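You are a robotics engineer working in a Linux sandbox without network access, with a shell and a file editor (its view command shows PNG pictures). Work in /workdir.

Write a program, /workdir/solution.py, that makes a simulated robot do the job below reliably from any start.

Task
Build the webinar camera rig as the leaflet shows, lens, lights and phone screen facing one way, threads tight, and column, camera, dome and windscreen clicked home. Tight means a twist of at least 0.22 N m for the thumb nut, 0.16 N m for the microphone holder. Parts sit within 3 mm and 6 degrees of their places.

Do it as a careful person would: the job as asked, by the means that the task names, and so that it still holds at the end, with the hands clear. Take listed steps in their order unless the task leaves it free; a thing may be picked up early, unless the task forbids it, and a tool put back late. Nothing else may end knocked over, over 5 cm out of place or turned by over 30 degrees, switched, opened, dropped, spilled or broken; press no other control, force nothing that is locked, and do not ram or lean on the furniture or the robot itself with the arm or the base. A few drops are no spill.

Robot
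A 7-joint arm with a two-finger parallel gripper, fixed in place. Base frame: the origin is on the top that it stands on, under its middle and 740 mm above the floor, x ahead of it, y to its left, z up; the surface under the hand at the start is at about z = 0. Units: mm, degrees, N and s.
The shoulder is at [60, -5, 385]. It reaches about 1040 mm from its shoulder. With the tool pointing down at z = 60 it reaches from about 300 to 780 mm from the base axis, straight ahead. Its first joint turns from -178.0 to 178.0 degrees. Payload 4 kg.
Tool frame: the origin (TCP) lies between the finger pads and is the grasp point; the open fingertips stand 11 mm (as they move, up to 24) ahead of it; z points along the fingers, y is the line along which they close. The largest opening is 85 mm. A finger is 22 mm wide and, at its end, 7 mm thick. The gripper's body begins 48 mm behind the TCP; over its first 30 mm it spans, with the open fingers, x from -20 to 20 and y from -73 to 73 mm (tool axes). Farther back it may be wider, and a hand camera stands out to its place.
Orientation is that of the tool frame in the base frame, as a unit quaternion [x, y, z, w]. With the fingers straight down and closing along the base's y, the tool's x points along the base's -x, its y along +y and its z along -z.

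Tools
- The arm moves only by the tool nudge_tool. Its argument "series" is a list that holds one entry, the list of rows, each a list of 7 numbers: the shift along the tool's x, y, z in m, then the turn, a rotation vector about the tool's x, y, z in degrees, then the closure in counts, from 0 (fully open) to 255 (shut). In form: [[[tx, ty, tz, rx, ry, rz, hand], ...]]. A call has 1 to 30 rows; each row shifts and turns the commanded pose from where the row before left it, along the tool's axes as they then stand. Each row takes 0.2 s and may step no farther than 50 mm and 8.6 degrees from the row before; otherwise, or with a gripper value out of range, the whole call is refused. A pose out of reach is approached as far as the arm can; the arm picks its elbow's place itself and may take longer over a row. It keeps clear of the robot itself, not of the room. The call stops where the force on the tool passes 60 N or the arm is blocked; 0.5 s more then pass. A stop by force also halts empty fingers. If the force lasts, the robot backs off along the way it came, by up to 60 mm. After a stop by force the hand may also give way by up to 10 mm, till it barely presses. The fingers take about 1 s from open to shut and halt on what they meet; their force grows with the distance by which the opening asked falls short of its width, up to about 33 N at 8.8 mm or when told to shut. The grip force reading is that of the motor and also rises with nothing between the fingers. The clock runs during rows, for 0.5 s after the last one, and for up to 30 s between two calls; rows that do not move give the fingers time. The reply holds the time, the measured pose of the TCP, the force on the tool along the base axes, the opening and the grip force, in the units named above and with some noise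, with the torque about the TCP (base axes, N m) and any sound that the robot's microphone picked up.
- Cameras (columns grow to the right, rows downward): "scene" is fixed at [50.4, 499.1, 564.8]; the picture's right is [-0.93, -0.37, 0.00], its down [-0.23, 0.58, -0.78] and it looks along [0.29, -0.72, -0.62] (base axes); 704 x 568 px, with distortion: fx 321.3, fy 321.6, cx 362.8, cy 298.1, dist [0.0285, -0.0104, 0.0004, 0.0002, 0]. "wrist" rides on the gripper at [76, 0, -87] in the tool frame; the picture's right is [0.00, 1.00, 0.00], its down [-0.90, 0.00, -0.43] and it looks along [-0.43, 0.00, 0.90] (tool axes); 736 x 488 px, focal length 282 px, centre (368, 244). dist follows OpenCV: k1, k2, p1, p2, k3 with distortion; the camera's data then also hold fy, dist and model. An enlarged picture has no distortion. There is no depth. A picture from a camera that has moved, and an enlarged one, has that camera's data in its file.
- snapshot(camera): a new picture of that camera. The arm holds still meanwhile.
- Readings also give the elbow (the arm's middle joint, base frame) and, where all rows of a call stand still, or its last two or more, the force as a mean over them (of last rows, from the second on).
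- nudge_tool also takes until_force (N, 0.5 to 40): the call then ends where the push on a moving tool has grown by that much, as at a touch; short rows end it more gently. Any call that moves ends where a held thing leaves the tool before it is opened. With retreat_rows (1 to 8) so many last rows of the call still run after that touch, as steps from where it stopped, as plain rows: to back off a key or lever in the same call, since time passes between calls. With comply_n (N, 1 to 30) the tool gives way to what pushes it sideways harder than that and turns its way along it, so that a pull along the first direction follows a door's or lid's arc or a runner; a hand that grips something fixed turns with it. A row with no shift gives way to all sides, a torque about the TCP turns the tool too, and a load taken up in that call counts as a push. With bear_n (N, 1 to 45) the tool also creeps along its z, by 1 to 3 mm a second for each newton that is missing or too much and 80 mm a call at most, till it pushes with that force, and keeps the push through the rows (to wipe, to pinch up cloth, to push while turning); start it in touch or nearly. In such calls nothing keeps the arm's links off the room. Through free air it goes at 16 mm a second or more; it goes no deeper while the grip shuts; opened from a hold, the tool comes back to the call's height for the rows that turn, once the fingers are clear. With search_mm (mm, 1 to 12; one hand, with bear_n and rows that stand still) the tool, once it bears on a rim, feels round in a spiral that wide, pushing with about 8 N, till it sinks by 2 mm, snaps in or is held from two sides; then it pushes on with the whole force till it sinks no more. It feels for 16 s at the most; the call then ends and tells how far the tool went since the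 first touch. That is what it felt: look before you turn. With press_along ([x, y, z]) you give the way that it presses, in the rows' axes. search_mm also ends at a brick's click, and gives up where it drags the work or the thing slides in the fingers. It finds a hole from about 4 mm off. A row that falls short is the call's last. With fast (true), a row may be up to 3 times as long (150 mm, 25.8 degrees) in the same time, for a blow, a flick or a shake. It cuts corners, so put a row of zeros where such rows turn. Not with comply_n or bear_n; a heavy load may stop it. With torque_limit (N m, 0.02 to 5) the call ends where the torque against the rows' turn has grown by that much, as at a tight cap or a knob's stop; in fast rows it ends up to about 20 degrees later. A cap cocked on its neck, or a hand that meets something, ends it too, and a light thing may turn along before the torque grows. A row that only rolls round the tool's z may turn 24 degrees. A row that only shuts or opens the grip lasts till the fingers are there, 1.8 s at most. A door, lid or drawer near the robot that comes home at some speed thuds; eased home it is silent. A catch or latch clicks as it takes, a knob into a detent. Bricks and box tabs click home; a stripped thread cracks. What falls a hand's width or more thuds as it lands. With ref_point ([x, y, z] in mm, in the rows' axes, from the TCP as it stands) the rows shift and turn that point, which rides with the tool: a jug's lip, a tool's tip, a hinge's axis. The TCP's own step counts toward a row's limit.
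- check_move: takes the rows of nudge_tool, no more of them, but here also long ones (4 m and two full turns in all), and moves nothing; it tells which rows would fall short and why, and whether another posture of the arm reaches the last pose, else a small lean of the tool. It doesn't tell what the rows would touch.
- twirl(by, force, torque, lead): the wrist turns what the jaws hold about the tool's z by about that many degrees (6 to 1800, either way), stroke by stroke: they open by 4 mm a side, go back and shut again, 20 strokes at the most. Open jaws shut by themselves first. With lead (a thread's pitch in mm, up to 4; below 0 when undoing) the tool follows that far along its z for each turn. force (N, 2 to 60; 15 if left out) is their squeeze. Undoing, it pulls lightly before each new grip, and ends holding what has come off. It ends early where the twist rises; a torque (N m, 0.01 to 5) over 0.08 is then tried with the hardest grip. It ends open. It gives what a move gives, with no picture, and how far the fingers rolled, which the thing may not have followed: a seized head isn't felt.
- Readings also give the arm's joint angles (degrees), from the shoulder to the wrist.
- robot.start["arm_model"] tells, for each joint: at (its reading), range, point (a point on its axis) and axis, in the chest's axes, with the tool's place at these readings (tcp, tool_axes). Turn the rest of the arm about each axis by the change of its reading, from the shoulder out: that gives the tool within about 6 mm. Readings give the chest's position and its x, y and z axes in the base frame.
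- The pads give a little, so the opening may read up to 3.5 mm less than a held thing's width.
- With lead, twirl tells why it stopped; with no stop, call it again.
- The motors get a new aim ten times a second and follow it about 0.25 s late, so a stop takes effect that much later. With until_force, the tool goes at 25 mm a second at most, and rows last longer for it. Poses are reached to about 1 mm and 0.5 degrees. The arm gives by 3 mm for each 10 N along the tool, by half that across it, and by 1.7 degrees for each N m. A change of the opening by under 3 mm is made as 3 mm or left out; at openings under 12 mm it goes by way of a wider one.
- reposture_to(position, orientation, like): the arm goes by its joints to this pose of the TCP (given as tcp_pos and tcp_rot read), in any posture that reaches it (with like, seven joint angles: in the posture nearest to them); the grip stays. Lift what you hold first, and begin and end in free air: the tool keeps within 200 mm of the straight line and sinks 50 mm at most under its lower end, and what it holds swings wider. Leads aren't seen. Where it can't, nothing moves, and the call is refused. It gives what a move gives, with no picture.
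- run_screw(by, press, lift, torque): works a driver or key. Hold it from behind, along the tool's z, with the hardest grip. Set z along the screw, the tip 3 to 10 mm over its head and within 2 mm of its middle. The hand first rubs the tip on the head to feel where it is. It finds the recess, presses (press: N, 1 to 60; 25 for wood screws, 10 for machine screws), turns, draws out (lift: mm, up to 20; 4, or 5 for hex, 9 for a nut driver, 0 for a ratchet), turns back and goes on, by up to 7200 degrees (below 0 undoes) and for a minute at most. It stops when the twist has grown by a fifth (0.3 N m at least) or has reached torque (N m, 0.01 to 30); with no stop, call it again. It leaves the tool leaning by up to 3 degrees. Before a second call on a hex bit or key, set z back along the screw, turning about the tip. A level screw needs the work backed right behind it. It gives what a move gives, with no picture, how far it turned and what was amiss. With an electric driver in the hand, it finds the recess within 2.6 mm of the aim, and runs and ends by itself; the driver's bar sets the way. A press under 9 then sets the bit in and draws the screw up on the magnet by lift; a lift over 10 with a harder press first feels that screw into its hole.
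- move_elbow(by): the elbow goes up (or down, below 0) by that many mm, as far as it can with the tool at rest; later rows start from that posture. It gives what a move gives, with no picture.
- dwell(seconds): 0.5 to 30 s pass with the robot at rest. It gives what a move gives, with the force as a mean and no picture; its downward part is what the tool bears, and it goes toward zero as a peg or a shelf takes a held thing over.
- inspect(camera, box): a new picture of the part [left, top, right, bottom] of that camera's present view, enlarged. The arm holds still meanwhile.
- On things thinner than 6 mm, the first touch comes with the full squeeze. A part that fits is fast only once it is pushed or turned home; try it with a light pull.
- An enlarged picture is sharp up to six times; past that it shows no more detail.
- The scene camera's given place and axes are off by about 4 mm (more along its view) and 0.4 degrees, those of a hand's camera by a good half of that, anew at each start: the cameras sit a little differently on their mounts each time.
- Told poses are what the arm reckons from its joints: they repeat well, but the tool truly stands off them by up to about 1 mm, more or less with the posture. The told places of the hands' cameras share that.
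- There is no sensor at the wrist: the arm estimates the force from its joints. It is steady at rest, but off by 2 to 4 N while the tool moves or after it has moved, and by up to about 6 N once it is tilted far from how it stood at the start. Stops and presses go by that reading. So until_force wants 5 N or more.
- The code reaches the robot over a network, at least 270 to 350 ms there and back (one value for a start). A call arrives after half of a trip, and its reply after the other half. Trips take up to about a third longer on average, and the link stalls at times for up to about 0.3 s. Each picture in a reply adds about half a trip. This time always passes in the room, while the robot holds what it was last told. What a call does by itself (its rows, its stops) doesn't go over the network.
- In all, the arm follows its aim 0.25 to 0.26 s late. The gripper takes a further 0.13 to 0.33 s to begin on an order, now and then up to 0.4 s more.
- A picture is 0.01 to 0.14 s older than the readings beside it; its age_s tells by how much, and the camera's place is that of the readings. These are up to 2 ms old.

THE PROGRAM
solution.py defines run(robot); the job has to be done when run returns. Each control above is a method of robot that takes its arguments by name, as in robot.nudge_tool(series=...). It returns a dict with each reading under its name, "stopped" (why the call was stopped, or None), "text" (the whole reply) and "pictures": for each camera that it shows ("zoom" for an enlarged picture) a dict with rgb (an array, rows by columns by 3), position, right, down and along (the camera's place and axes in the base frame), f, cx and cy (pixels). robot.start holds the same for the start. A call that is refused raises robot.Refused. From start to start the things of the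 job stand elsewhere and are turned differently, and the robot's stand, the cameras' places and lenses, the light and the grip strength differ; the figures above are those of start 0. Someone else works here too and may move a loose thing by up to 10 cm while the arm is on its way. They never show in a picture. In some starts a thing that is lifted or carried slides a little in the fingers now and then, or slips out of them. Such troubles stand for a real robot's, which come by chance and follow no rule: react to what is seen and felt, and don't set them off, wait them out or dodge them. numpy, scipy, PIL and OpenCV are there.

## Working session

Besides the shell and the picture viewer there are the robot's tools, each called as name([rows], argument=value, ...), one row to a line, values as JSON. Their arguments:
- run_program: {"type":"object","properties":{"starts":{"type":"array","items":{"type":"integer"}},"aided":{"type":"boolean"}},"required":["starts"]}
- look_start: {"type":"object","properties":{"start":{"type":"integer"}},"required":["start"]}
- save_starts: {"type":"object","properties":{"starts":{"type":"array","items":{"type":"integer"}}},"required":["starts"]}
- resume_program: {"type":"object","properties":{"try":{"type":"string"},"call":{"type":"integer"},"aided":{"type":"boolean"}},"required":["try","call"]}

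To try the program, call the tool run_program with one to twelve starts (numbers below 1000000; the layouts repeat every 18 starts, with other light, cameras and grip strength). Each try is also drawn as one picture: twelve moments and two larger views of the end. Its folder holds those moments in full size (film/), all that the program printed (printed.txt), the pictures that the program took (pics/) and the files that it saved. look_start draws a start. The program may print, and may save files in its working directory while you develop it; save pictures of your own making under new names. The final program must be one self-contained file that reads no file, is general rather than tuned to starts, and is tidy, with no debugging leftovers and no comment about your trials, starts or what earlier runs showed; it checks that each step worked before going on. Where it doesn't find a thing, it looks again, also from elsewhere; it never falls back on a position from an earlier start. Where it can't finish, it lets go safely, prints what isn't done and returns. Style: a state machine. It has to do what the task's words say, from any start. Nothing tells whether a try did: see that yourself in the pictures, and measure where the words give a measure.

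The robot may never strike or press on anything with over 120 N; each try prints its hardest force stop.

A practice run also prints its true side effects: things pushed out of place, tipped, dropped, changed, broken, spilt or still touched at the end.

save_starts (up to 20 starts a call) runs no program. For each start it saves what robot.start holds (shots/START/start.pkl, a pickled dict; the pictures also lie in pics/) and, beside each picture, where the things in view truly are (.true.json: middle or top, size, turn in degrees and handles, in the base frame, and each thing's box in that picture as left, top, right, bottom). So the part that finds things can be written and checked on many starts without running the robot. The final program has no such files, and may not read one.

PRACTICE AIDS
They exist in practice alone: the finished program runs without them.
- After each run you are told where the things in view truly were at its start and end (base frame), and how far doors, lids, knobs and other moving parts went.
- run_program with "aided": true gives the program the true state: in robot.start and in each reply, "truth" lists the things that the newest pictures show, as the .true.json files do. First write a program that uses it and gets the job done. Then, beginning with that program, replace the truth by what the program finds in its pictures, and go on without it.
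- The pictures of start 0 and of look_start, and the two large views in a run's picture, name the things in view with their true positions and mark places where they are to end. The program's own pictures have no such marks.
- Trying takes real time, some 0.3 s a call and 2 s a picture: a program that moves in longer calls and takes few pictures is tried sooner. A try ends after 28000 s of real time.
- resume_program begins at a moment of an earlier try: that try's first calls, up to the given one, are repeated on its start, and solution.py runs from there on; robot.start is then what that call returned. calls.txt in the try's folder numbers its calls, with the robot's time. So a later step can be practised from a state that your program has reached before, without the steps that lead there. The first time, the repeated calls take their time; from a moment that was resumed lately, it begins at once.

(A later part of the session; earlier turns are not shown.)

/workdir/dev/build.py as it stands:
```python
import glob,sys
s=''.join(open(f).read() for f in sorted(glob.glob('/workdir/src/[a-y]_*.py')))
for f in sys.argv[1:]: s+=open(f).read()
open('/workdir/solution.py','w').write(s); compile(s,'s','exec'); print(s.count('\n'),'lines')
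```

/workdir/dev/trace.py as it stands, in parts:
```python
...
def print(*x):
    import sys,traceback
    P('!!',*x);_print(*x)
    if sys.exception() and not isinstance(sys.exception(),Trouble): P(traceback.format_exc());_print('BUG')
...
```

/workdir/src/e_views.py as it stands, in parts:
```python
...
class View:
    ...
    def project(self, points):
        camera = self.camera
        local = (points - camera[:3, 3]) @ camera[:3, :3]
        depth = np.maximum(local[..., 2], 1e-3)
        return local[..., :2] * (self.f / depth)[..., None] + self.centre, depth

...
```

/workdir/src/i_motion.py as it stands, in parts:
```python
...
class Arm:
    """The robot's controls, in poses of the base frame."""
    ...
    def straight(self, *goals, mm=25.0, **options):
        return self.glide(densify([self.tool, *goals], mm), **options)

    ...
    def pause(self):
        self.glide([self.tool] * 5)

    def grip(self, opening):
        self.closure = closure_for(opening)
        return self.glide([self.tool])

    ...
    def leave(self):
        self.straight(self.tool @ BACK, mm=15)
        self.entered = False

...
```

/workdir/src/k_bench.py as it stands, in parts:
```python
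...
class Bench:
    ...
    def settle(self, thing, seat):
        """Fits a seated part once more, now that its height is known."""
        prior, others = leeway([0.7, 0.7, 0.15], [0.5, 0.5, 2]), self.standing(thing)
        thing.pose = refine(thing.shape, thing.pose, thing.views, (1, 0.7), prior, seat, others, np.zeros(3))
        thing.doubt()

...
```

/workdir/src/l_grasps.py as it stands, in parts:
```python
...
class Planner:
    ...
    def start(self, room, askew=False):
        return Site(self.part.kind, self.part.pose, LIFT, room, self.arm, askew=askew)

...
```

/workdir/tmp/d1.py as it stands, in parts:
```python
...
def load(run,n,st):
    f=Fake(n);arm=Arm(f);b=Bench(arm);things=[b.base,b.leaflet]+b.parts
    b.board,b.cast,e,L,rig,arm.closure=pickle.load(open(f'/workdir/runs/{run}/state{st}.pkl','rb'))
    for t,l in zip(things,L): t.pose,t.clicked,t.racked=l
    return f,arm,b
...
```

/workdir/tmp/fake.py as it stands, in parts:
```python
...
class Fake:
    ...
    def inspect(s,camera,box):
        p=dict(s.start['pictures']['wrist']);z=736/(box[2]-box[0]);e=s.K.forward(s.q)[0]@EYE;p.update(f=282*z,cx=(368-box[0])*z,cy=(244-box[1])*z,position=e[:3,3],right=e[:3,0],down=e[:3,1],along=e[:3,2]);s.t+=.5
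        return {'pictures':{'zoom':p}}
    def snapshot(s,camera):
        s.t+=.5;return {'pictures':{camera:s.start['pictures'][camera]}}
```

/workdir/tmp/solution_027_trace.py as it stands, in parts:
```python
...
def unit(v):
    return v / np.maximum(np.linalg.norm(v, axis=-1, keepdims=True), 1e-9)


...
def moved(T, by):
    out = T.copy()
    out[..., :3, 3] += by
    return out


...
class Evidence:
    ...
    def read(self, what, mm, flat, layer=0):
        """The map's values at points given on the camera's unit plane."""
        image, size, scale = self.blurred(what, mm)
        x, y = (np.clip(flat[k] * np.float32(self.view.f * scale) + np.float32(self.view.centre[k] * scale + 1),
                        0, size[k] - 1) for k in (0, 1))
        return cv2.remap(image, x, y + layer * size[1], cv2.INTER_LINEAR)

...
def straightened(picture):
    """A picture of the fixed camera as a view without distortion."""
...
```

```bash
cd /workdir && cat > dev/foam.py <<'E'


def run(robot):
    import json,pickle
    st0=pickle.load(open('/workdir/shots/0/start.pkl','rb'));robot.start.setdefault('pictures',{}).setdefault('wrist',st0['pictures']['wrist'])
    import glob
    L=json.load(open('/workdir/tmp/exp.json'));k=len(glob.glob('/workdir/runs/0*/foam.txt'))-L[0];open('foam.txt','w').write('x')
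    variant,dx,dy,dz,pics=L[1+k];print(L[1+k])
    arm=Arm(robot);arm.closure=255
    y=unit(arm.tool[:3,1]*(1,1,0));x=np.cross(y,Z)
    tool=moved(arm.tool,dx*x+dy*y+(dz-28.8)*Z);ims=[];log=[]
    h=lambda:round((arm.tool-tool)[2,3]+dz,1)
    def pic():
        log.append((h(),arm.opening,arm.reply['gripper_force'],arm.force.tolist(),(arm.reply['stopped'] or '')[-13:]))
        if pics:
            a=robot.inspect(camera='wrist',box=[268,170,468,400])['pictures']['zoom']['rgb']
            V=straightened(robot.snapshot(camera='scene')['pictures']['scene']) if not ims else pic.V;pic.V=V
            u=V.project(arm.tool[None,:3,3])[0][0].astype(int).tolist()
            b=robot.inspect(camera='scene',box=[u[0]-40,u[1]-35,u[0]+40,u[1]+45])['pictures']['zoom']['rgb']
            ims.append(np.vstack([cv2.resize(i,(300,330)) for i in(a,b)]))
    arm.settle(moved(tool,28.8*Z))
    exec(open('/workdir/tmp/variants.py').read(),dict(globals(),**locals()))
    print(*log,arm.sounds)
    arm.grip(43);arm.leave()
    if ims: cv2.imwrite('/workdir/tmp/a.jpg',np.hstack(ims)[:,:,::-1])
E
cat > tmp/variants.py <<'E'
if variant=='A':
    arm.straight(moved(tool,25.5*Z),mm=2);pic()
    for o in np.linspace(arm.opening,35,5)[1:]:
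        arm.grip(o);arm.pause();pic()
    arm.straight(moved(tool,2*Z),mm=2,until_force=10);pic()
E
echo '[0,["A",0,0,0,1]]' > tmp/exp.json; python3 dev/build.py dev/foam.py
```

```text
2968 lines
```

resume_program(try="024_start50", call=122)

```text
start 50: the program ran to its end; ended at 337 s after 25 calls; force stops 0; side effects: none; picture: runs/030_start50/film.png
truly, at the start (base frame, mm): crossbar middle [340.0, 457.0, 29.0], turned 180.0 degrees; thick washer middle [530.0, 460.0, 19.0], turned 180.0 degrees; video light middle [103.0, 391.0, 33.0], turned 155.0 degrees; diffuser middle [130.0, 465.0, 41.0], turned 180.0 degrees; video light middle [-27.0, 318.0, 20.0], turned 34.0 degrees; diffuser middle [20.0, 465.0, 41.0], turned 180.0 degrees; pencil microphone middle [683.0, 235.0, 52.0], turned -18.0 degrees; phone cradle middle [130.0, 260.0, 25.0], turned 180.0 degrees; pink phone middle [20.0, 260.0, 75.0], turned 180.0 degrees; square column middle [649.0, 376.0, 23.0], turned -8.0 degrees; thumb nut middle [587.0, 264.0, 17.0], turned 149.0 degrees; small camera middle [688.0, 492.0, 36.0], turned 103.0 degrees; signal dome middle [745.0, 427.0, 17.0], turned -149.0 degrees; microphone holder middle [600.0, 189.0, 28.0], turned 16.0 degrees; foam windscreen middle [768.0, 262.0, 24.0], turned -21.0 degrees; rig base middle [340.0, 300.0, 26.0], turned 180.0 degrees
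truly, at the end (base frame, mm): crossbar middle [340.0, 457.0, 29.0], turned 180.0 degrees; thick washer middle [530.0, 460.0, 19.0], turned 180.0 degrees; video light middle [103.0, 392.0, 33.0], turned 155.0 degrees; diffuser middle [130.0, 465.0, 41.0], turned 180.0 degrees; video light middle [-27.0, 318.0, 20.0], turned 34.0 degrees; diffuser middle [20.0, 465.0, 41.0], turned 180.0 degrees; pencil microphone middle [425.0, 339.0, 84.0], turned -160.0 degrees; phone cradle middle [130.0, 260.0, 25.0], turned 180.0 degrees; pink phone middle [20.0, 260.0, 75.0], turned 180.0 degrees; square column middle [649.0, 376.0, 23.0], turned -8.0 degrees; thumb nut middle [587.0, 264.0, 17.0], turned 149.0 degrees; small camera middle [688.0, 492.0, 36.0], turned 103.0 degrees; signal dome middle [745.0, 427.0, 17.0], turned -149.0 degrees; microphone holder middle [425.0, 340.0, 44.0], turned 152.0 degrees; foam windscreen middle [430.0, 335.0, 142.0], turned -64.0 degrees; rig base middle [340.0, 300.0, 26.0], turned -180.0 degrees
['A', 0, 0, 0, 1]
(np.float64(25.8), 17.2, 33.8, [-1.7, -1.4, 0.8], '') (np.float64(27.6), 23.9, 5.8, [-2.0, -1.4, 0.6], ' measured one') (np.float64(28.4), 25.6, 4.4, [-1.5, -1.3, 1.7], '') (np.float64(27.3), 31.5, 0.9, [-1.7, -1.1, -0.2], '') (np.float64(27.3), 35.3, 0.2, [-1.6, -1.1, -0.1], '') (np.float64(2.3), 35.3, 0.1, [-1.2, -1.5, 1.1], '') set()
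```

View /workdir/tmp/a.jpg

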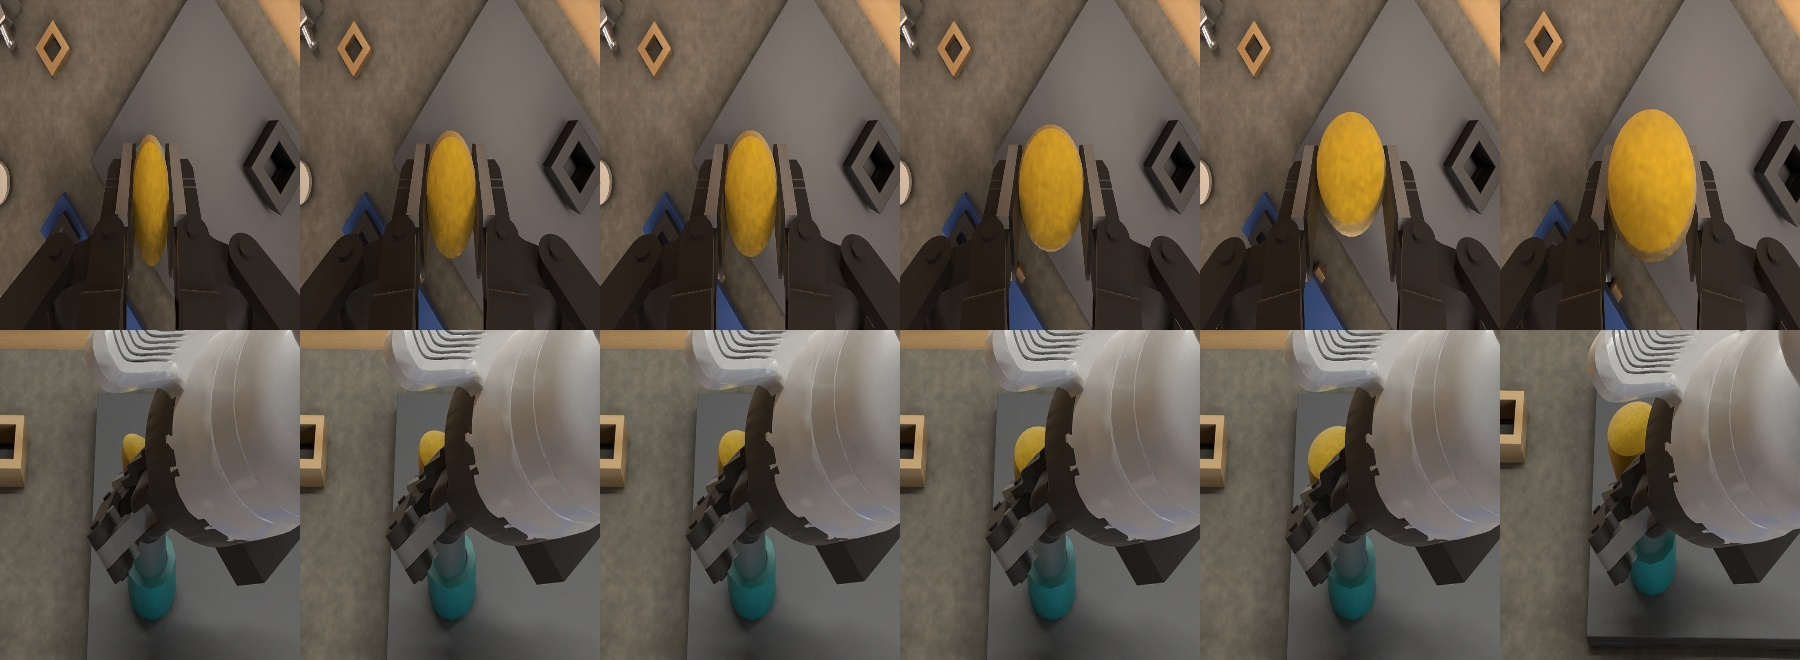

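```bash
cd /workdir && cat >> tmp/variants.py <<'E'
if isinstance(variant,list):
    arm.straight(moved(tool,25.5*Z),mm=2);pic()
    for o,hh in variant:
        arm.grip(o);arm.straight(moved(tool,hh*Z),mm=2);pic()
E
echo '[1,[[[23,24.5],[29,22],[32,20],[35,2]],0,0,0,1]]' > tmp/exp.json
```

```text
(no output)
```

resume_program(try="024_start50", call=122)

```text
start 50: the program ran to its end; ended at 332 s after 22 calls; force stops 0; side effects: none; picture: runs/031_start50/film.png
truly, at the start (base frame, mm): crossbar middle [340.0, 457.0, 29.0], turned 180.0 degrees; thick washer middle [530.0, 460.0, 19.0], turned 180.0 degrees; video light middle [103.0, 391.0, 33.0], turned 155.0 degrees; diffuser middle [130.0, 465.0, 41.0], turned 180.0 degrees; video light middle [-27.0, 318.0, 20.0], turned 34.0 degrees; diffuser middle [20.0, 465.0, 41.0], turned 180.0 degrees; pencil microphone middle [683.0, 235.0, 52.0], turned -18.0 degrees; phone cradle middle [130.0, 260.0, 25.0], turned 180.0 degrees; pink phone middle [20.0, 260.0, 75.0], turned 180.0 degrees; square column middle [649.0, 376.0, 23.0], turned -8.0 degrees; thumb nut middle [587.0, 264.0, 17.0], turned 149.0 degrees; small camera middle [688.0, 492.0, 36.0], turned 103.0 degrees; signal dome middle [745.0, 427.0, 17.0], turned -149.0 degrees; microphone holder middle [600.0, 189.0, 28.0], turned 16.0 degrees; foam windscreen middle [768.0, 262.0, 24.0], turned -21.0 degrees; rig base middle [340.0, 300.0, 26.0], turned 180.0 degrees
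truly, at the end (base frame, mm): crossbar middle [340.0, 457.0, 29.0], turned 180.0 degrees; thick washer middle [530.0, 460.0, 19.0], turned 180.0 degrees; video light middle [103.0, 392.0, 33.0], turned 155.0 degrees; diffuser middle [130.0, 465.0, 41.0], turned 180.0 degrees; video light middle [-27.0, 318.0, 20.0], turned 34.0 degrees; diffuser middle [20.0, 465.0, 41.0], turned 180.0 degrees; pencil microphone middle [425.0, 339.0, 84.0], turned -160.0 degrees; phone cradle middle [130.0, 260.0, 25.0], turned 180.0 degrees; pink phone middle [20.0, 260.0, 75.0], turned 180.0 degrees; square column middle [649.0, 376.0, 23.0], turned -8.0 degrees; thumb nut middle [587.0, 264.0, 17.0], turned 149.0 degrees; small camera middle [688.0, 492.0, 36.0], turned 103.0 degrees; signal dome middle [745.0, 427.0, 17.0], turned -149.0 degrees; microphone holder middle [425.0, 340.0, 44.0], turned 152.0 degrees; foam windscreen middle [427.0, 337.0, 141.0], turned -61.0 degrees; rig base middle [340.0, 300.0, 26.0], turned -180.0 degrees
[[[23, 24.5], [29, 22], [32, 20], [35, 2]], 0, 0, 0, 1]
(np.float64(25.8), 17.2, 33.8, [-1.7, -1.4, 0.8], '') (np.float64(25.8), 25.2, 4.5, [-1.9, -1.5, 2.9], '') (np.float64(22.5), 29.6, 0.9, [-2.3, -0.9, 1.6], '') (np.float64(20.1), 32.8, 0.8, [-2.0, 0.0, 1.5], '') (np.float64(1.4), 35.7, 0.1, [-0.4, -0.2, 0.1], '') set()
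```

View /workdir/tmp/a.jpg

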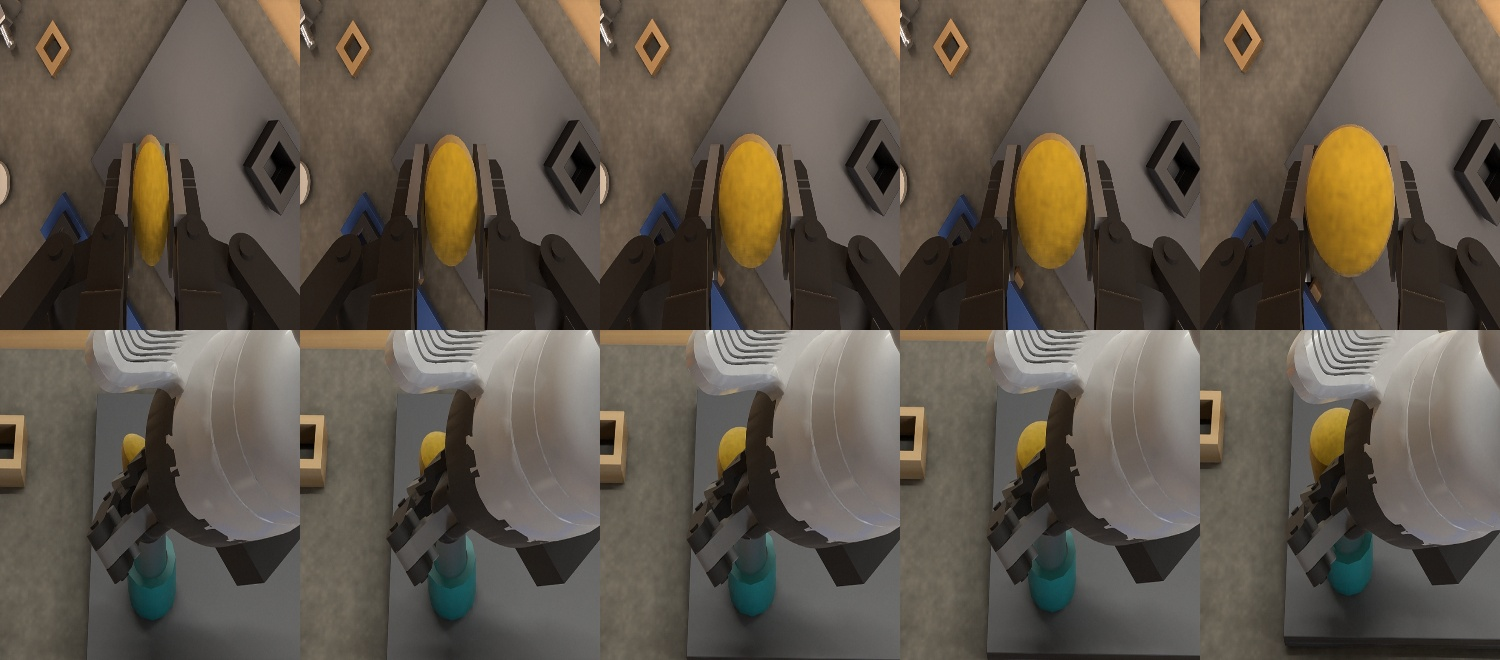

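```bash
cd /workdir && echo '[2,[[[23,24.5],[29,22],[32,8]],0,0,0,0],[[[23,24.5],[28,22],[31,18],[34,10],[38,10]],0,0,0,0],[[[23,24.5],[29,22],[32,18],[40,18]],0,0,0,0]]' > tmp/exp.json
```

```text
(no output)
```

resume_program(try="024_start50", call=122)

```text
start 50: the program ran to its end; ended at 323 s after 9 calls; force stops 0; side effects: none; picture: runs/032_start50/film.png
truly, at the start (base frame, mm): crossbar middle [340.0, 457.0, 29.0], turned 180.0 degrees; thick washer middle [530.0, 460.0, 19.0], turned 180.0 degrees; video light middle [103.0, 391.0, 33.0], turned 155.0 degrees; diffuser middle [130.0, 465.0, 41.0], turned 180.0 degrees; video light middle [-27.0, 318.0, 20.0], turned 34.0 degrees; diffuser middle [20.0, 465.0, 41.0], turned 180.0 degrees; pencil microphone middle [683.0, 235.0, 52.0], turned -18.0 degrees; phone cradle middle [130.0, 260.0, 25.0], turned 180.0 degrees; pink phone middle [20.0, 260.0, 75.0], turned 180.0 degrees; square column middle [649.0, 376.0, 23.0], turned -8.0 degrees; thumb nut middle [587.0, 264.0, 17.0], turned 149.0 degrees; small camera middle [688.0, 492.0, 36.0], turned 103.0 degrees; signal dome middle [745.0, 427.0, 17.0], turned -149.0 degrees; microphone holder middle [600.0, 189.0, 28.0], turned 16.0 degrees; foam windscreen middle [768.0, 262.0, 24.0], turned -21.0 degrees; rig base middle [340.0, 300.0, 26.0], turned 180.0 degrees
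truly, at the end (base frame, mm): crossbar middle [340.0, 457.0, 29.0], turned 180.0 degrees; thick washer middle [530.0, 460.0, 19.0], turned 180.0 degrees; video light middle [103.0, 392.0, 33.0], turned 155.0 degrees; diffuser middle [130.0, 465.0, 41.0], turned 180.0 degrees; video light middle [-27.0, 318.0, 20.0], turned 34.0 degrees; diffuser middle [20.0, 465.0, 41.0], turned 180.0 degrees; phone cradle middle [130.0, 260.0, 25.0], turned 180.0 degrees; pink phone middle [20.0, 260.0, 75.0], turned 180.0 degrees; square column middle [649.0, 376.0, 23.0], turned -8.0 degrees; thumb nut middle [587.0, 264.0, 17.0], turned 149.0 degrees; small camera middle [688.0, 492.0, 36.0], turned 103.0 degrees; signal dome middle [745.0, 427.0, 17.0], turned -149.0 degrees; microphone holder middle [425.0, 340.0, 44.0], turned 152.0 degrees; foam windscreen middle [425.0, 339.0, 124.0], turned -70.0 degrees; rig base middle [340.0, 300.0, 26.0], turned -180.0 degrees; rig parts board middle [340.0, 345.0, 15.0], turned 180.0 degrees
[[[23, 24.5], [29, 22], [32, 8]], 0, 0, 0, 0]
(np.float64(25.8), 17.2, 33.8, [-1.8, -1.3, 0.8], '') (np.float64(25.7), 25.2, 5.3, [-1.8, -1.6, 2.8], '') (np.float64(23.2), 30.0, 1.9, [-1.6, -1.2, 2.2], '') (np.float64(8.5), 32.3, 1.5, [-1.1, -0.5, 3.3], '') set()
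```

resume_program(try="024_start50", call=122)

```text
start 50: the program ran to its end; ended at 329 s after 13 calls; force stops 0; side effects: none; picture: runs/033_start50/film.png
truly, at the start (base frame, mm): crossbar middle [340.0, 457.0, 29.0], turned 180.0 degrees; thick washer middle [530.0, 460.0, 19.0], turned 180.0 degrees; video light middle [103.0, 391.0, 33.0], turned 155.0 degrees; diffuser middle [130.0, 465.0, 41.0], turned 180.0 degrees; video light middle [-27.0, 318.0, 20.0], turned 34.0 degrees; diffuser middle [20.0, 465.0, 41.0], turned 180.0 degrees; pencil microphone middle [683.0, 235.0, 52.0], turned -18.0 degrees; phone cradle middle [130.0, 260.0, 25.0], turned 180.0 degrees; pink phone middle [20.0, 260.0, 75.0], turned 180.0 degrees; square column middle [649.0, 376.0, 23.0], turned -8.0 degrees; thumb nut middle [587.0, 264.0, 17.0], turned 149.0 degrees; small camera middle [688.0, 492.0, 36.0], turned 103.0 degrees; signal dome middle [745.0, 427.0, 17.0], turned -149.0 degrees; microphone holder middle [600.0, 189.0, 28.0], turned 16.0 degrees; foam windscreen middle [768.0, 262.0, 24.0], turned -21.0 degrees; rig base middle [340.0, 300.0, 26.0], turned 180.0 degrees
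truly, at the end (base frame, mm): crossbar middle [340.0, 457.0, 29.0], turned 180.0 degrees; thick washer middle [530.0, 460.0, 19.0], turned 180.0 degrees; video light middle [103.0, 392.0, 33.0], turned 155.0 degrees; diffuser middle [130.0, 465.0, 41.0], turned 180.0 degrees; video light middle [-27.0, 318.0, 20.0], turned 34.0 degrees; diffuser middle [20.0, 465.0, 41.0], turned 180.0 degrees; phone cradle middle [130.0, 260.0, 25.0], turned 180.0 degrees; pink phone middle [20.0, 260.0, 75.0], turned 180.0 degrees; square column middle [649.0, 376.0, 23.0], turned -8.0 degrees; thumb nut middle [587.0, 264.0, 17.0], turned 149.0 degrees; small camera middle [688.0, 492.0, 36.0], turned 103.0 degrees; signal dome middle [745.0, 427.0, 17.0], turned -149.0 degrees; microphone holder middle [425.0, 340.0, 44.0], turned 152.0 degrees; foam windscreen middle [426.0, 340.0, 124.0], turned -72.0 degrees; rig base middle [340.0, 300.0, 26.0], turned -180.0 degrees; rig parts board middle [340.0, 345.0, 15.0], turned 180.0 degrees
[[[23, 24.5], [28, 22], [31, 18], [34, 10], [38, 10]], 0, 0, 0, 0]
(np.float64(25.8), 17.2, 33.8, [-1.8, -1.3, 0.8], '') (np.float64(25.7), 25.2, 5.3, [-1.8, -1.6, 2.8], '') (np.float64(23.1), 28.3, 2.5, [-0.5, -1.0, 2.1], '') (np.float64(18.5), 31.5, 1.2, [-1.1, -0.6, 2.6], '') (np.float64(9.4), 34.4, 0.4, [-0.8, -0.5, 1.0], '') (np.float64(10.4), 38.4, 0.0, [-0.9, 0.0, 0.0], '') set()
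```

resume_program(try="024_start50", call=122)

```text
start 50: the program ran to its end; ended at 325 s after 11 calls; force stops 0; side effects: none; picture: runs/034_start50/film.png
truly, at the start (base frame, mm): crossbar middle [340.0, 457.0, 29.0], turned 180.0 degrees; thick washer middle [530.0, 460.0, 19.0], turned 180.0 degrees; video light middle [103.0, 391.0, 33.0], turned 155.0 degrees; diffuser middle [130.0, 465.0, 41.0], turned 180.0 degrees; video light middle [-27.0, 318.0, 20.0], turned 34.0 degrees; diffuser middle [20.0, 465.0, 41.0], turned 180.0 degrees; pencil microphone middle [683.0, 235.0, 52.0], turned -18.0 degrees; phone cradle middle [130.0, 260.0, 25.0], turned 180.0 degrees; pink phone middle [20.0, 260.0, 75.0], turned 180.0 degrees; square column middle [649.0, 376.0, 23.0], turned -8.0 degrees; thumb nut middle [587.0, 264.0, 17.0], turned 149.0 degrees; small camera middle [688.0, 492.0, 36.0], turned 103.0 degrees; signal dome middle [745.0, 427.0, 17.0], turned -149.0 degrees; microphone holder middle [600.0, 189.0, 28.0], turned 16.0 degrees; foam windscreen middle [768.0, 262.0, 24.0], turned -21.0 degrees; rig base middle [340.0, 300.0, 26.0], turned 180.0 degrees
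truly, at the end (base frame, mm): crossbar middle [340.0, 457.0, 29.0], turned 180.0 degrees; thick washer middle [530.0, 460.0, 19.0], turned 180.0 degrees; video light middle [103.0, 392.0, 33.0], turned 155.0 degrees; diffuser middle [130.0, 465.0, 41.0], turned 180.0 degrees; video light middle [-27.0, 318.0, 20.0], turned 34.0 degrees; diffuser middle [20.0, 465.0, 41.0], turned 180.0 degrees; phone cradle middle [130.0, 260.0, 25.0], turned 180.0 degrees; pink phone middle [20.0, 260.0, 75.0], turned 180.0 degrees; square column middle [649.0, 376.0, 23.0], turned -8.0 degrees; thumb nut middle [587.0, 264.0, 17.0], turned 149.0 degrees; small camera middle [688.0, 492.0, 36.0], turned 103.0 degrees; signal dome middle [745.0, 427.0, 17.0], turned -149.0 degrees; microphone holder middle [425.0, 340.0, 44.0], turned 152.0 degrees; foam windscreen middle [425.0, 339.0, 124.0], turned -67.0 degrees; rig base middle [340.0, 300.0, 26.0], turned -180.0 degrees; rig parts board middle [340.0, 345.0, 15.0], turned 180.0 degrees
[[[23, 24.5], [29, 22], [32, 18], [40, 18]], 0, 0, 0, 0]
(np.float64(25.8), 17.2, 33.8, [-1.7, -1.4, 0.8], '') (np.float64(25.7), 25.2, 5.3, [-1.8, -1.6, 2.8], '') (np.float64(23.2), 30.0, 1.9, [-1.6, -1.2, 2.2], '') (np.float64(18.5), 32.3, 1.5, [-2.0, -0.9, 1.5], '') (np.float64(17.2), 40.3, 0.1, [-1.2, -1.0, 0.6], '') set()
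```

```bash
cd /workdir; ls runs/0*/foam.txt | wc -l; tail -3 solution.py; V='[[23,24.5],[28,21],[31,15],[33,4]]'; echo "[5,[$V,2,0,0,0],[$V,-2,1,0,0],[$V,0,-1.5,4,0],[$V,1,1,-4,0]]" > tmp/exp.json; cat tmp/exp.json
```

```text
5
    print(*log,arm.sounds)
    arm.grip(43);arm.leave()
    if ims: cv2.imwrite('/workdir/tmp/a.jpg',np.hstack(ims)[:,:,::-1])
[5,[[[23,24.5],[28,21],[31,15],[33,4]],2,0,0,0],[[[23,24.5],[28,21],[31,15],[33,4]],-2,1,0,0],[[[23,24.5],[28,21],[31,15],[33,4]],0,-1.5,4,0],[[[23,24.5],[28,21],[31,15],[33,4]],1,1,-4,0]]
```

resume_program(try="024_start50", call=122)

```text
start 50: the program ran to its end; ended at 332 s after 14 calls; force stops 0; side effects: none; picture: runs/035_start50/film.png
truly, at the start (base frame, mm): crossbar middle [340.0, 457.0, 29.0], turned 180.0 degrees; thick washer middle [530.0, 460.0, 19.0], turned 180.0 degrees; video light middle [103.0, 391.0, 33.0], turned 155.0 degrees; diffuser middle [130.0, 465.0, 41.0], turned 180.0 degrees; video light middle [-27.0, 318.0, 20.0], turned 34.0 degrees; diffuser middle [20.0, 465.0, 41.0], turned 180.0 degrees; pencil microphone middle [683.0, 235.0, 52.0], turned -18.0 degrees; phone cradle middle [130.0, 260.0, 25.0], turned 180.0 degrees; pink phone middle [20.0, 260.0, 75.0], turned 180.0 degrees; square column middle [649.0, 376.0, 23.0], turned -8.0 degrees; thumb nut middle [587.0, 264.0, 17.0], turned 149.0 degrees; small camera middle [688.0, 492.0, 36.0], turned 103.0 degrees; signal dome middle [745.0, 427.0, 17.0], turned -149.0 degrees; microphone holder middle [600.0, 189.0, 28.0], turned 16.0 degrees; foam windscreen middle [768.0, 262.0, 24.0], turned -21.0 degrees; rig base middle [340.0, 300.0, 26.0], turned 180.0 degrees
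truly, at the end (base frame, mm): crossbar middle [340.0, 457.0, 29.0], turned 180.0 degrees; thick washer middle [530.0, 460.0, 19.0], turned 180.0 degrees; video light middle [103.0, 392.0, 33.0], turned 155.0 degrees; diffuser middle [130.0, 465.0, 41.0], turned 180.0 degrees; video light middle [-27.0, 318.0, 20.0], turned 34.0 degrees; diffuser middle [20.0, 465.0, 41.0], turned 180.0 degrees; pencil microphone middle [425.0, 339.0, 84.0], turned -160.0 degrees; phone cradle middle [130.0, 260.0, 25.0], turned 180.0 degrees; pink phone middle [20.0, 260.0, 75.0], turned 180.0 degrees; square column middle [649.0, 376.0, 23.0], turned -8.0 degrees; thumb nut middle [587.0, 264.0, 17.0], turned 149.0 degrees; small camera middle [688.0, 492.0, 36.0], turned 103.0 degrees; signal dome middle [745.0, 427.0, 17.0], turned -149.0 degrees; microphone holder middle [425.0, 340.0, 44.0], turned 152.0 degrees; foam windscreen middle [386.0, 395.0, 38.0], turned -178.0 degrees; rig base middle [340.0, 300.0, 26.0], turned -180.0 degrees
[[[23, 24.5], [28, 21], [31, 15], [33, 4]], 2, 0, 0, 0]
(np.float64(25.8), 17.2, 33.8, [-1.3, -0.2, 2.2], '') (np.float64(25.3), 24.8, 4.7, [-1.7, -0.4, 0.5], '') (np.float64(21.6), 27.5, 0.0, [-1.0, -0.4, -0.2], '') (np.float64(14.8), 30.9, 0.1, [-1.3, -0.5, 0.9], '') (np.float64(4.3), 33.6, 0.1, [-1.1, 0.4, 0.6], '') set()
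```

resume_program(try="024_start50", call=122)

```text
start 50: the program ran to its end; ended at 330 s after 14 calls; force stops 0; side effects: none; picture: runs/036_start50/film.png
truly, at the start (base frame, mm): crossbar middle [340.0, 457.0, 29.0], turned 180.0 degrees; thick washer middle [530.0, 460.0, 19.0], turned 180.0 degrees; video light middle [103.0, 391.0, 33.0], turned 155.0 degrees; diffuser middle [130.0, 465.0, 41.0], turned 180.0 degrees; video light middle [-27.0, 318.0, 20.0], turned 34.0 degrees; diffuser middle [20.0, 465.0, 41.0], turned 180.0 degrees; pencil microphone middle [683.0, 235.0, 52.0], turned -18.0 degrees; phone cradle middle [130.0, 260.0, 25.0], turned 180.0 degrees; pink phone middle [20.0, 260.0, 75.0], turned 180.0 degrees; square column middle [649.0, 376.0, 23.0], turned -8.0 degrees; thumb nut middle [587.0, 264.0, 17.0], turned 149.0 degrees; small camera middle [688.0, 492.0, 36.0], turned 103.0 degrees; signal dome middle [745.0, 427.0, 17.0], turned -149.0 degrees; microphone holder middle [600.0, 189.0, 28.0], turned 16.0 degrees; foam windscreen middle [768.0, 262.0, 24.0], turned -21.0 degrees; rig base middle [340.0, 300.0, 26.0], turned 180.0 degrees
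truly, at the end (base frame, mm): crossbar middle [340.0, 457.0, 29.0], turned 180.0 degrees; thick washer middle [530.0, 460.0, 19.0], turned 180.0 degrees; video light middle [103.0, 392.0, 33.0], turned 155.0 degrees; diffuser middle [130.0, 465.0, 41.0], turned 180.0 degrees; video light middle [-27.0, 318.0, 20.0], turned 34.0 degrees; diffuser middle [20.0, 465.0, 41.0], turned 180.0 degrees; pencil microphone middle [425.0, 339.0, 84.0], turned -160.0 degrees; phone cradle middle [130.0, 260.0, 25.0], turned 180.0 degrees; pink phone middle [20.0, 260.0, 75.0], turned 180.0 degrees; square column middle [649.0, 376.0, 23.0], turned -8.0 degrees; thumb nut middle [587.0, 264.0, 17.0], turned 149.0 degrees; small camera middle [688.0, 492.0, 36.0], turned 103.0 degrees; signal dome middle [745.0, 427.0, 17.0], turned -149.0 degrees; microphone holder middle [425.0, 340.0, 44.0], turned 152.0 degrees; foam windscreen middle [497.0, 315.0, 26.0], turned 95.0 degrees; rig base middle [340.0, 300.0, 26.0], turned -180.0 degrees
[[[23, 24.5], [28, 21], [31, 15], [33, 4]], -2, 1, 0, 0]
(np.float64(26.0), 17.2, 33.5, [-1.9, -0.2, 2.6], '') (np.float64(25.6), 25.2, 4.5, [-1.5, -0.6, 2.8], '') (np.float64(21.9), 28.3, 2.2, [-1.2, -0.9, 3.4], '') (np.float64(15.8), 30.9, 0.1, [-1.2, -0.7, 0.9], '') (np.float64(3.6), 34.0, 0.2, [-0.3, -1.0, 0.7], '') set()
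```

resume_program(try="024_start50", call=122)

```text
start 50: the program ran to its end; ended at 330 s after 14 calls; force stops 0; side effects: none; picture: runs/037_start50/film.png
truly, at the start (base frame, mm): crossbar middle [340.0, 457.0, 29.0], turned 180.0 degrees; thick washer middle [530.0, 460.0, 19.0], turned 180.0 degrees; video light middle [103.0, 391.0, 33.0], turned 155.0 degrees; diffuser middle [130.0, 465.0, 41.0], turned 180.0 degrees; video light middle [-27.0, 318.0, 20.0], turned 34.0 degrees; diffuser middle [20.0, 465.0, 41.0], turned 180.0 degrees; pencil microphone middle [683.0, 235.0, 52.0], turned -18.0 degrees; phone cradle middle [130.0, 260.0, 25.0], turned 180.0 degrees; pink phone middle [20.0, 260.0, 75.0], turned 180.0 degrees; square column middle [649.0, 376.0, 23.0], turned -8.0 degrees; thumb nut middle [587.0, 264.0, 17.0], turned 149.0 degrees; small camera middle [688.0, 492.0, 36.0], turned 103.0 degrees; signal dome middle [745.0, 427.0, 17.0], turned -149.0 degrees; microphone holder middle [600.0, 189.0, 28.0], turned 16.0 degrees; foam windscreen middle [768.0, 262.0, 24.0], turned -21.0 degrees; rig base middle [340.0, 300.0, 26.0], turned 180.0 degrees
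truly, at the end (base frame, mm): crossbar middle [340.0, 457.0, 29.0], turned 180.0 degrees; thick washer middle [530.0, 460.0, 19.0], turned 180.0 degrees; video light middle [103.0, 392.0, 33.0], turned 155.0 degrees; diffuser middle [130.0, 465.0, 41.0], turned 180.0 degrees; video light middle [-27.0, 318.0, 20.0], turned 34.0 degrees; diffuser middle [20.0, 465.0, 41.0], turned 180.0 degrees; pencil microphone middle [425.0, 339.0, 84.0], turned -160.0 degrees; phone cradle middle [130.0, 260.0, 25.0], turned 180.0 degrees; pink phone middle [20.0, 260.0, 75.0], turned 180.0 degrees; square column middle [649.0, 376.0, 23.0], turned -8.0 degrees; thumb nut middle [587.0, 264.0, 17.0], turned 149.0 degrees; small camera middle [688.0, 492.0, 36.0], turned 103.0 degrees; signal dome middle [745.0, 427.0, 17.0], turned -149.0 degrees; microphone holder middle [425.0, 340.0, 44.0], turned 152.0 degrees; foam windscreen middle [535.0, 322.0, 26.0], turned 53.0 degrees; rig base middle [340.0, 300.0, 26.0], turned -180.0 degrees
[[[23, 24.5], [28, 21], [31, 15], [33, 4]], 0, -1.5, 4, 0]
(np.float64(30.1), 17.2, 34.1, [-1.8, -0.5, 0.9], '') (np.float64(30.0), 25.2, 5.1, [-1.8, -0.9, 4.6], '') (np.float64(26.5), 29.2, 2.9, [-1.1, -1.2, 5.1], '') (np.float64(19.2), 41.2, 0.1, [-1.5, 0.6, 0.3], '') (np.float64(7.7), 34.0, 0.0, [-0.7, -0.6, 1.1], '') set()
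```

resume_program(try="024_start50", call=122)

```text
start 50: the program ran to its end; ended at 330 s after 14 calls; force stops 0; side effects: none; picture: runs/038_start50/film.png
truly, at the start (base frame, mm): crossbar middle [340.0, 457.0, 29.0], turned 180.0 degrees; thick washer middle [530.0, 460.0, 19.0], turned 180.0 degrees; video light middle [103.0, 391.0, 33.0], turned 155.0 degrees; diffuser middle [130.0, 465.0, 41.0], turned 180.0 degrees; video light middle [-27.0, 318.0, 20.0], turned 34.0 degrees; diffuser middle [20.0, 465.0, 41.0], turned 180.0 degrees; pencil microphone middle [683.0, 235.0, 52.0], turned -18.0 degrees; phone cradle middle [130.0, 260.0, 25.0], turned 180.0 degrees; pink phone middle [20.0, 260.0, 75.0], turned 180.0 degrees; square column middle [649.0, 376.0, 23.0], turned -8.0 degrees; thumb nut middle [587.0, 264.0, 17.0], turned 149.0 degrees; small camera middle [688.0, 492.0, 36.0], turned 103.0 degrees; signal dome middle [745.0, 427.0, 17.0], turned -149.0 degrees; microphone holder middle [600.0, 189.0, 28.0], turned 16.0 degrees; foam windscreen middle [768.0, 262.0, 24.0], turned -21.0 degrees; rig base middle [340.0, 300.0, 26.0], turned 180.0 degrees
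truly, at the end (base frame, mm): crossbar middle [340.0, 457.0, 29.0], turned 180.0 degrees; thick washer middle [530.0, 460.0, 19.0], turned 180.0 degrees; video light middle [103.0, 392.0, 33.0], turned 155.0 degrees; diffuser middle [130.0, 465.0, 41.0], turned 180.0 degrees; video light middle [-27.0, 318.0, 20.0], turned 34.0 degrees; diffuser middle [20.0, 465.0, 41.0], turned 180.0 degrees; phone cradle middle [130.0, 260.0, 25.0], turned 180.0 degrees; pink phone middle [20.0, 260.0, 75.0], turned 180.0 degrees; square column middle [649.0, 376.0, 23.0], turned -8.0 degrees; thumb nut middle [587.0, 264.0, 17.0], turned 149.0 degrees; small camera middle [688.0, 492.0, 36.0], turned 103.0 degrees; signal dome middle [745.0, 427.0, 17.0], turned -149.0 degrees; microphone holder middle [425.0, 340.0, 44.0], turned 152.0 degrees; foam windscreen middle [426.0, 340.0, 124.0], turned -69.0 degrees; rig base middle [340.0, 300.0, 26.0], turned -180.0 degrees; rig parts board middle [340.0, 345.0, 15.0], turned 180.0 degrees
[[[23, 24.5], [28, 21], [31, 15], [33, 4]], 1, 1, -4, 0]
(np.float64(25.6), 17.2, 33.1, [-1.7, -1.4, 13.0], '') (np.float64(17.5), 24.4, 4.7, [-1.3, -0.7, 7.0], '') (np.float64(14.9), 28.8, 3.0, [-0.5, 1.7, 3.0], '') (np.float64(11.7), 31.5, 0.9, [-1.1, -0.3, 0.3], '') (np.float64(0.4), 31.5, 0.9, [-0.9, -0.5, 0.5], '') set()
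```

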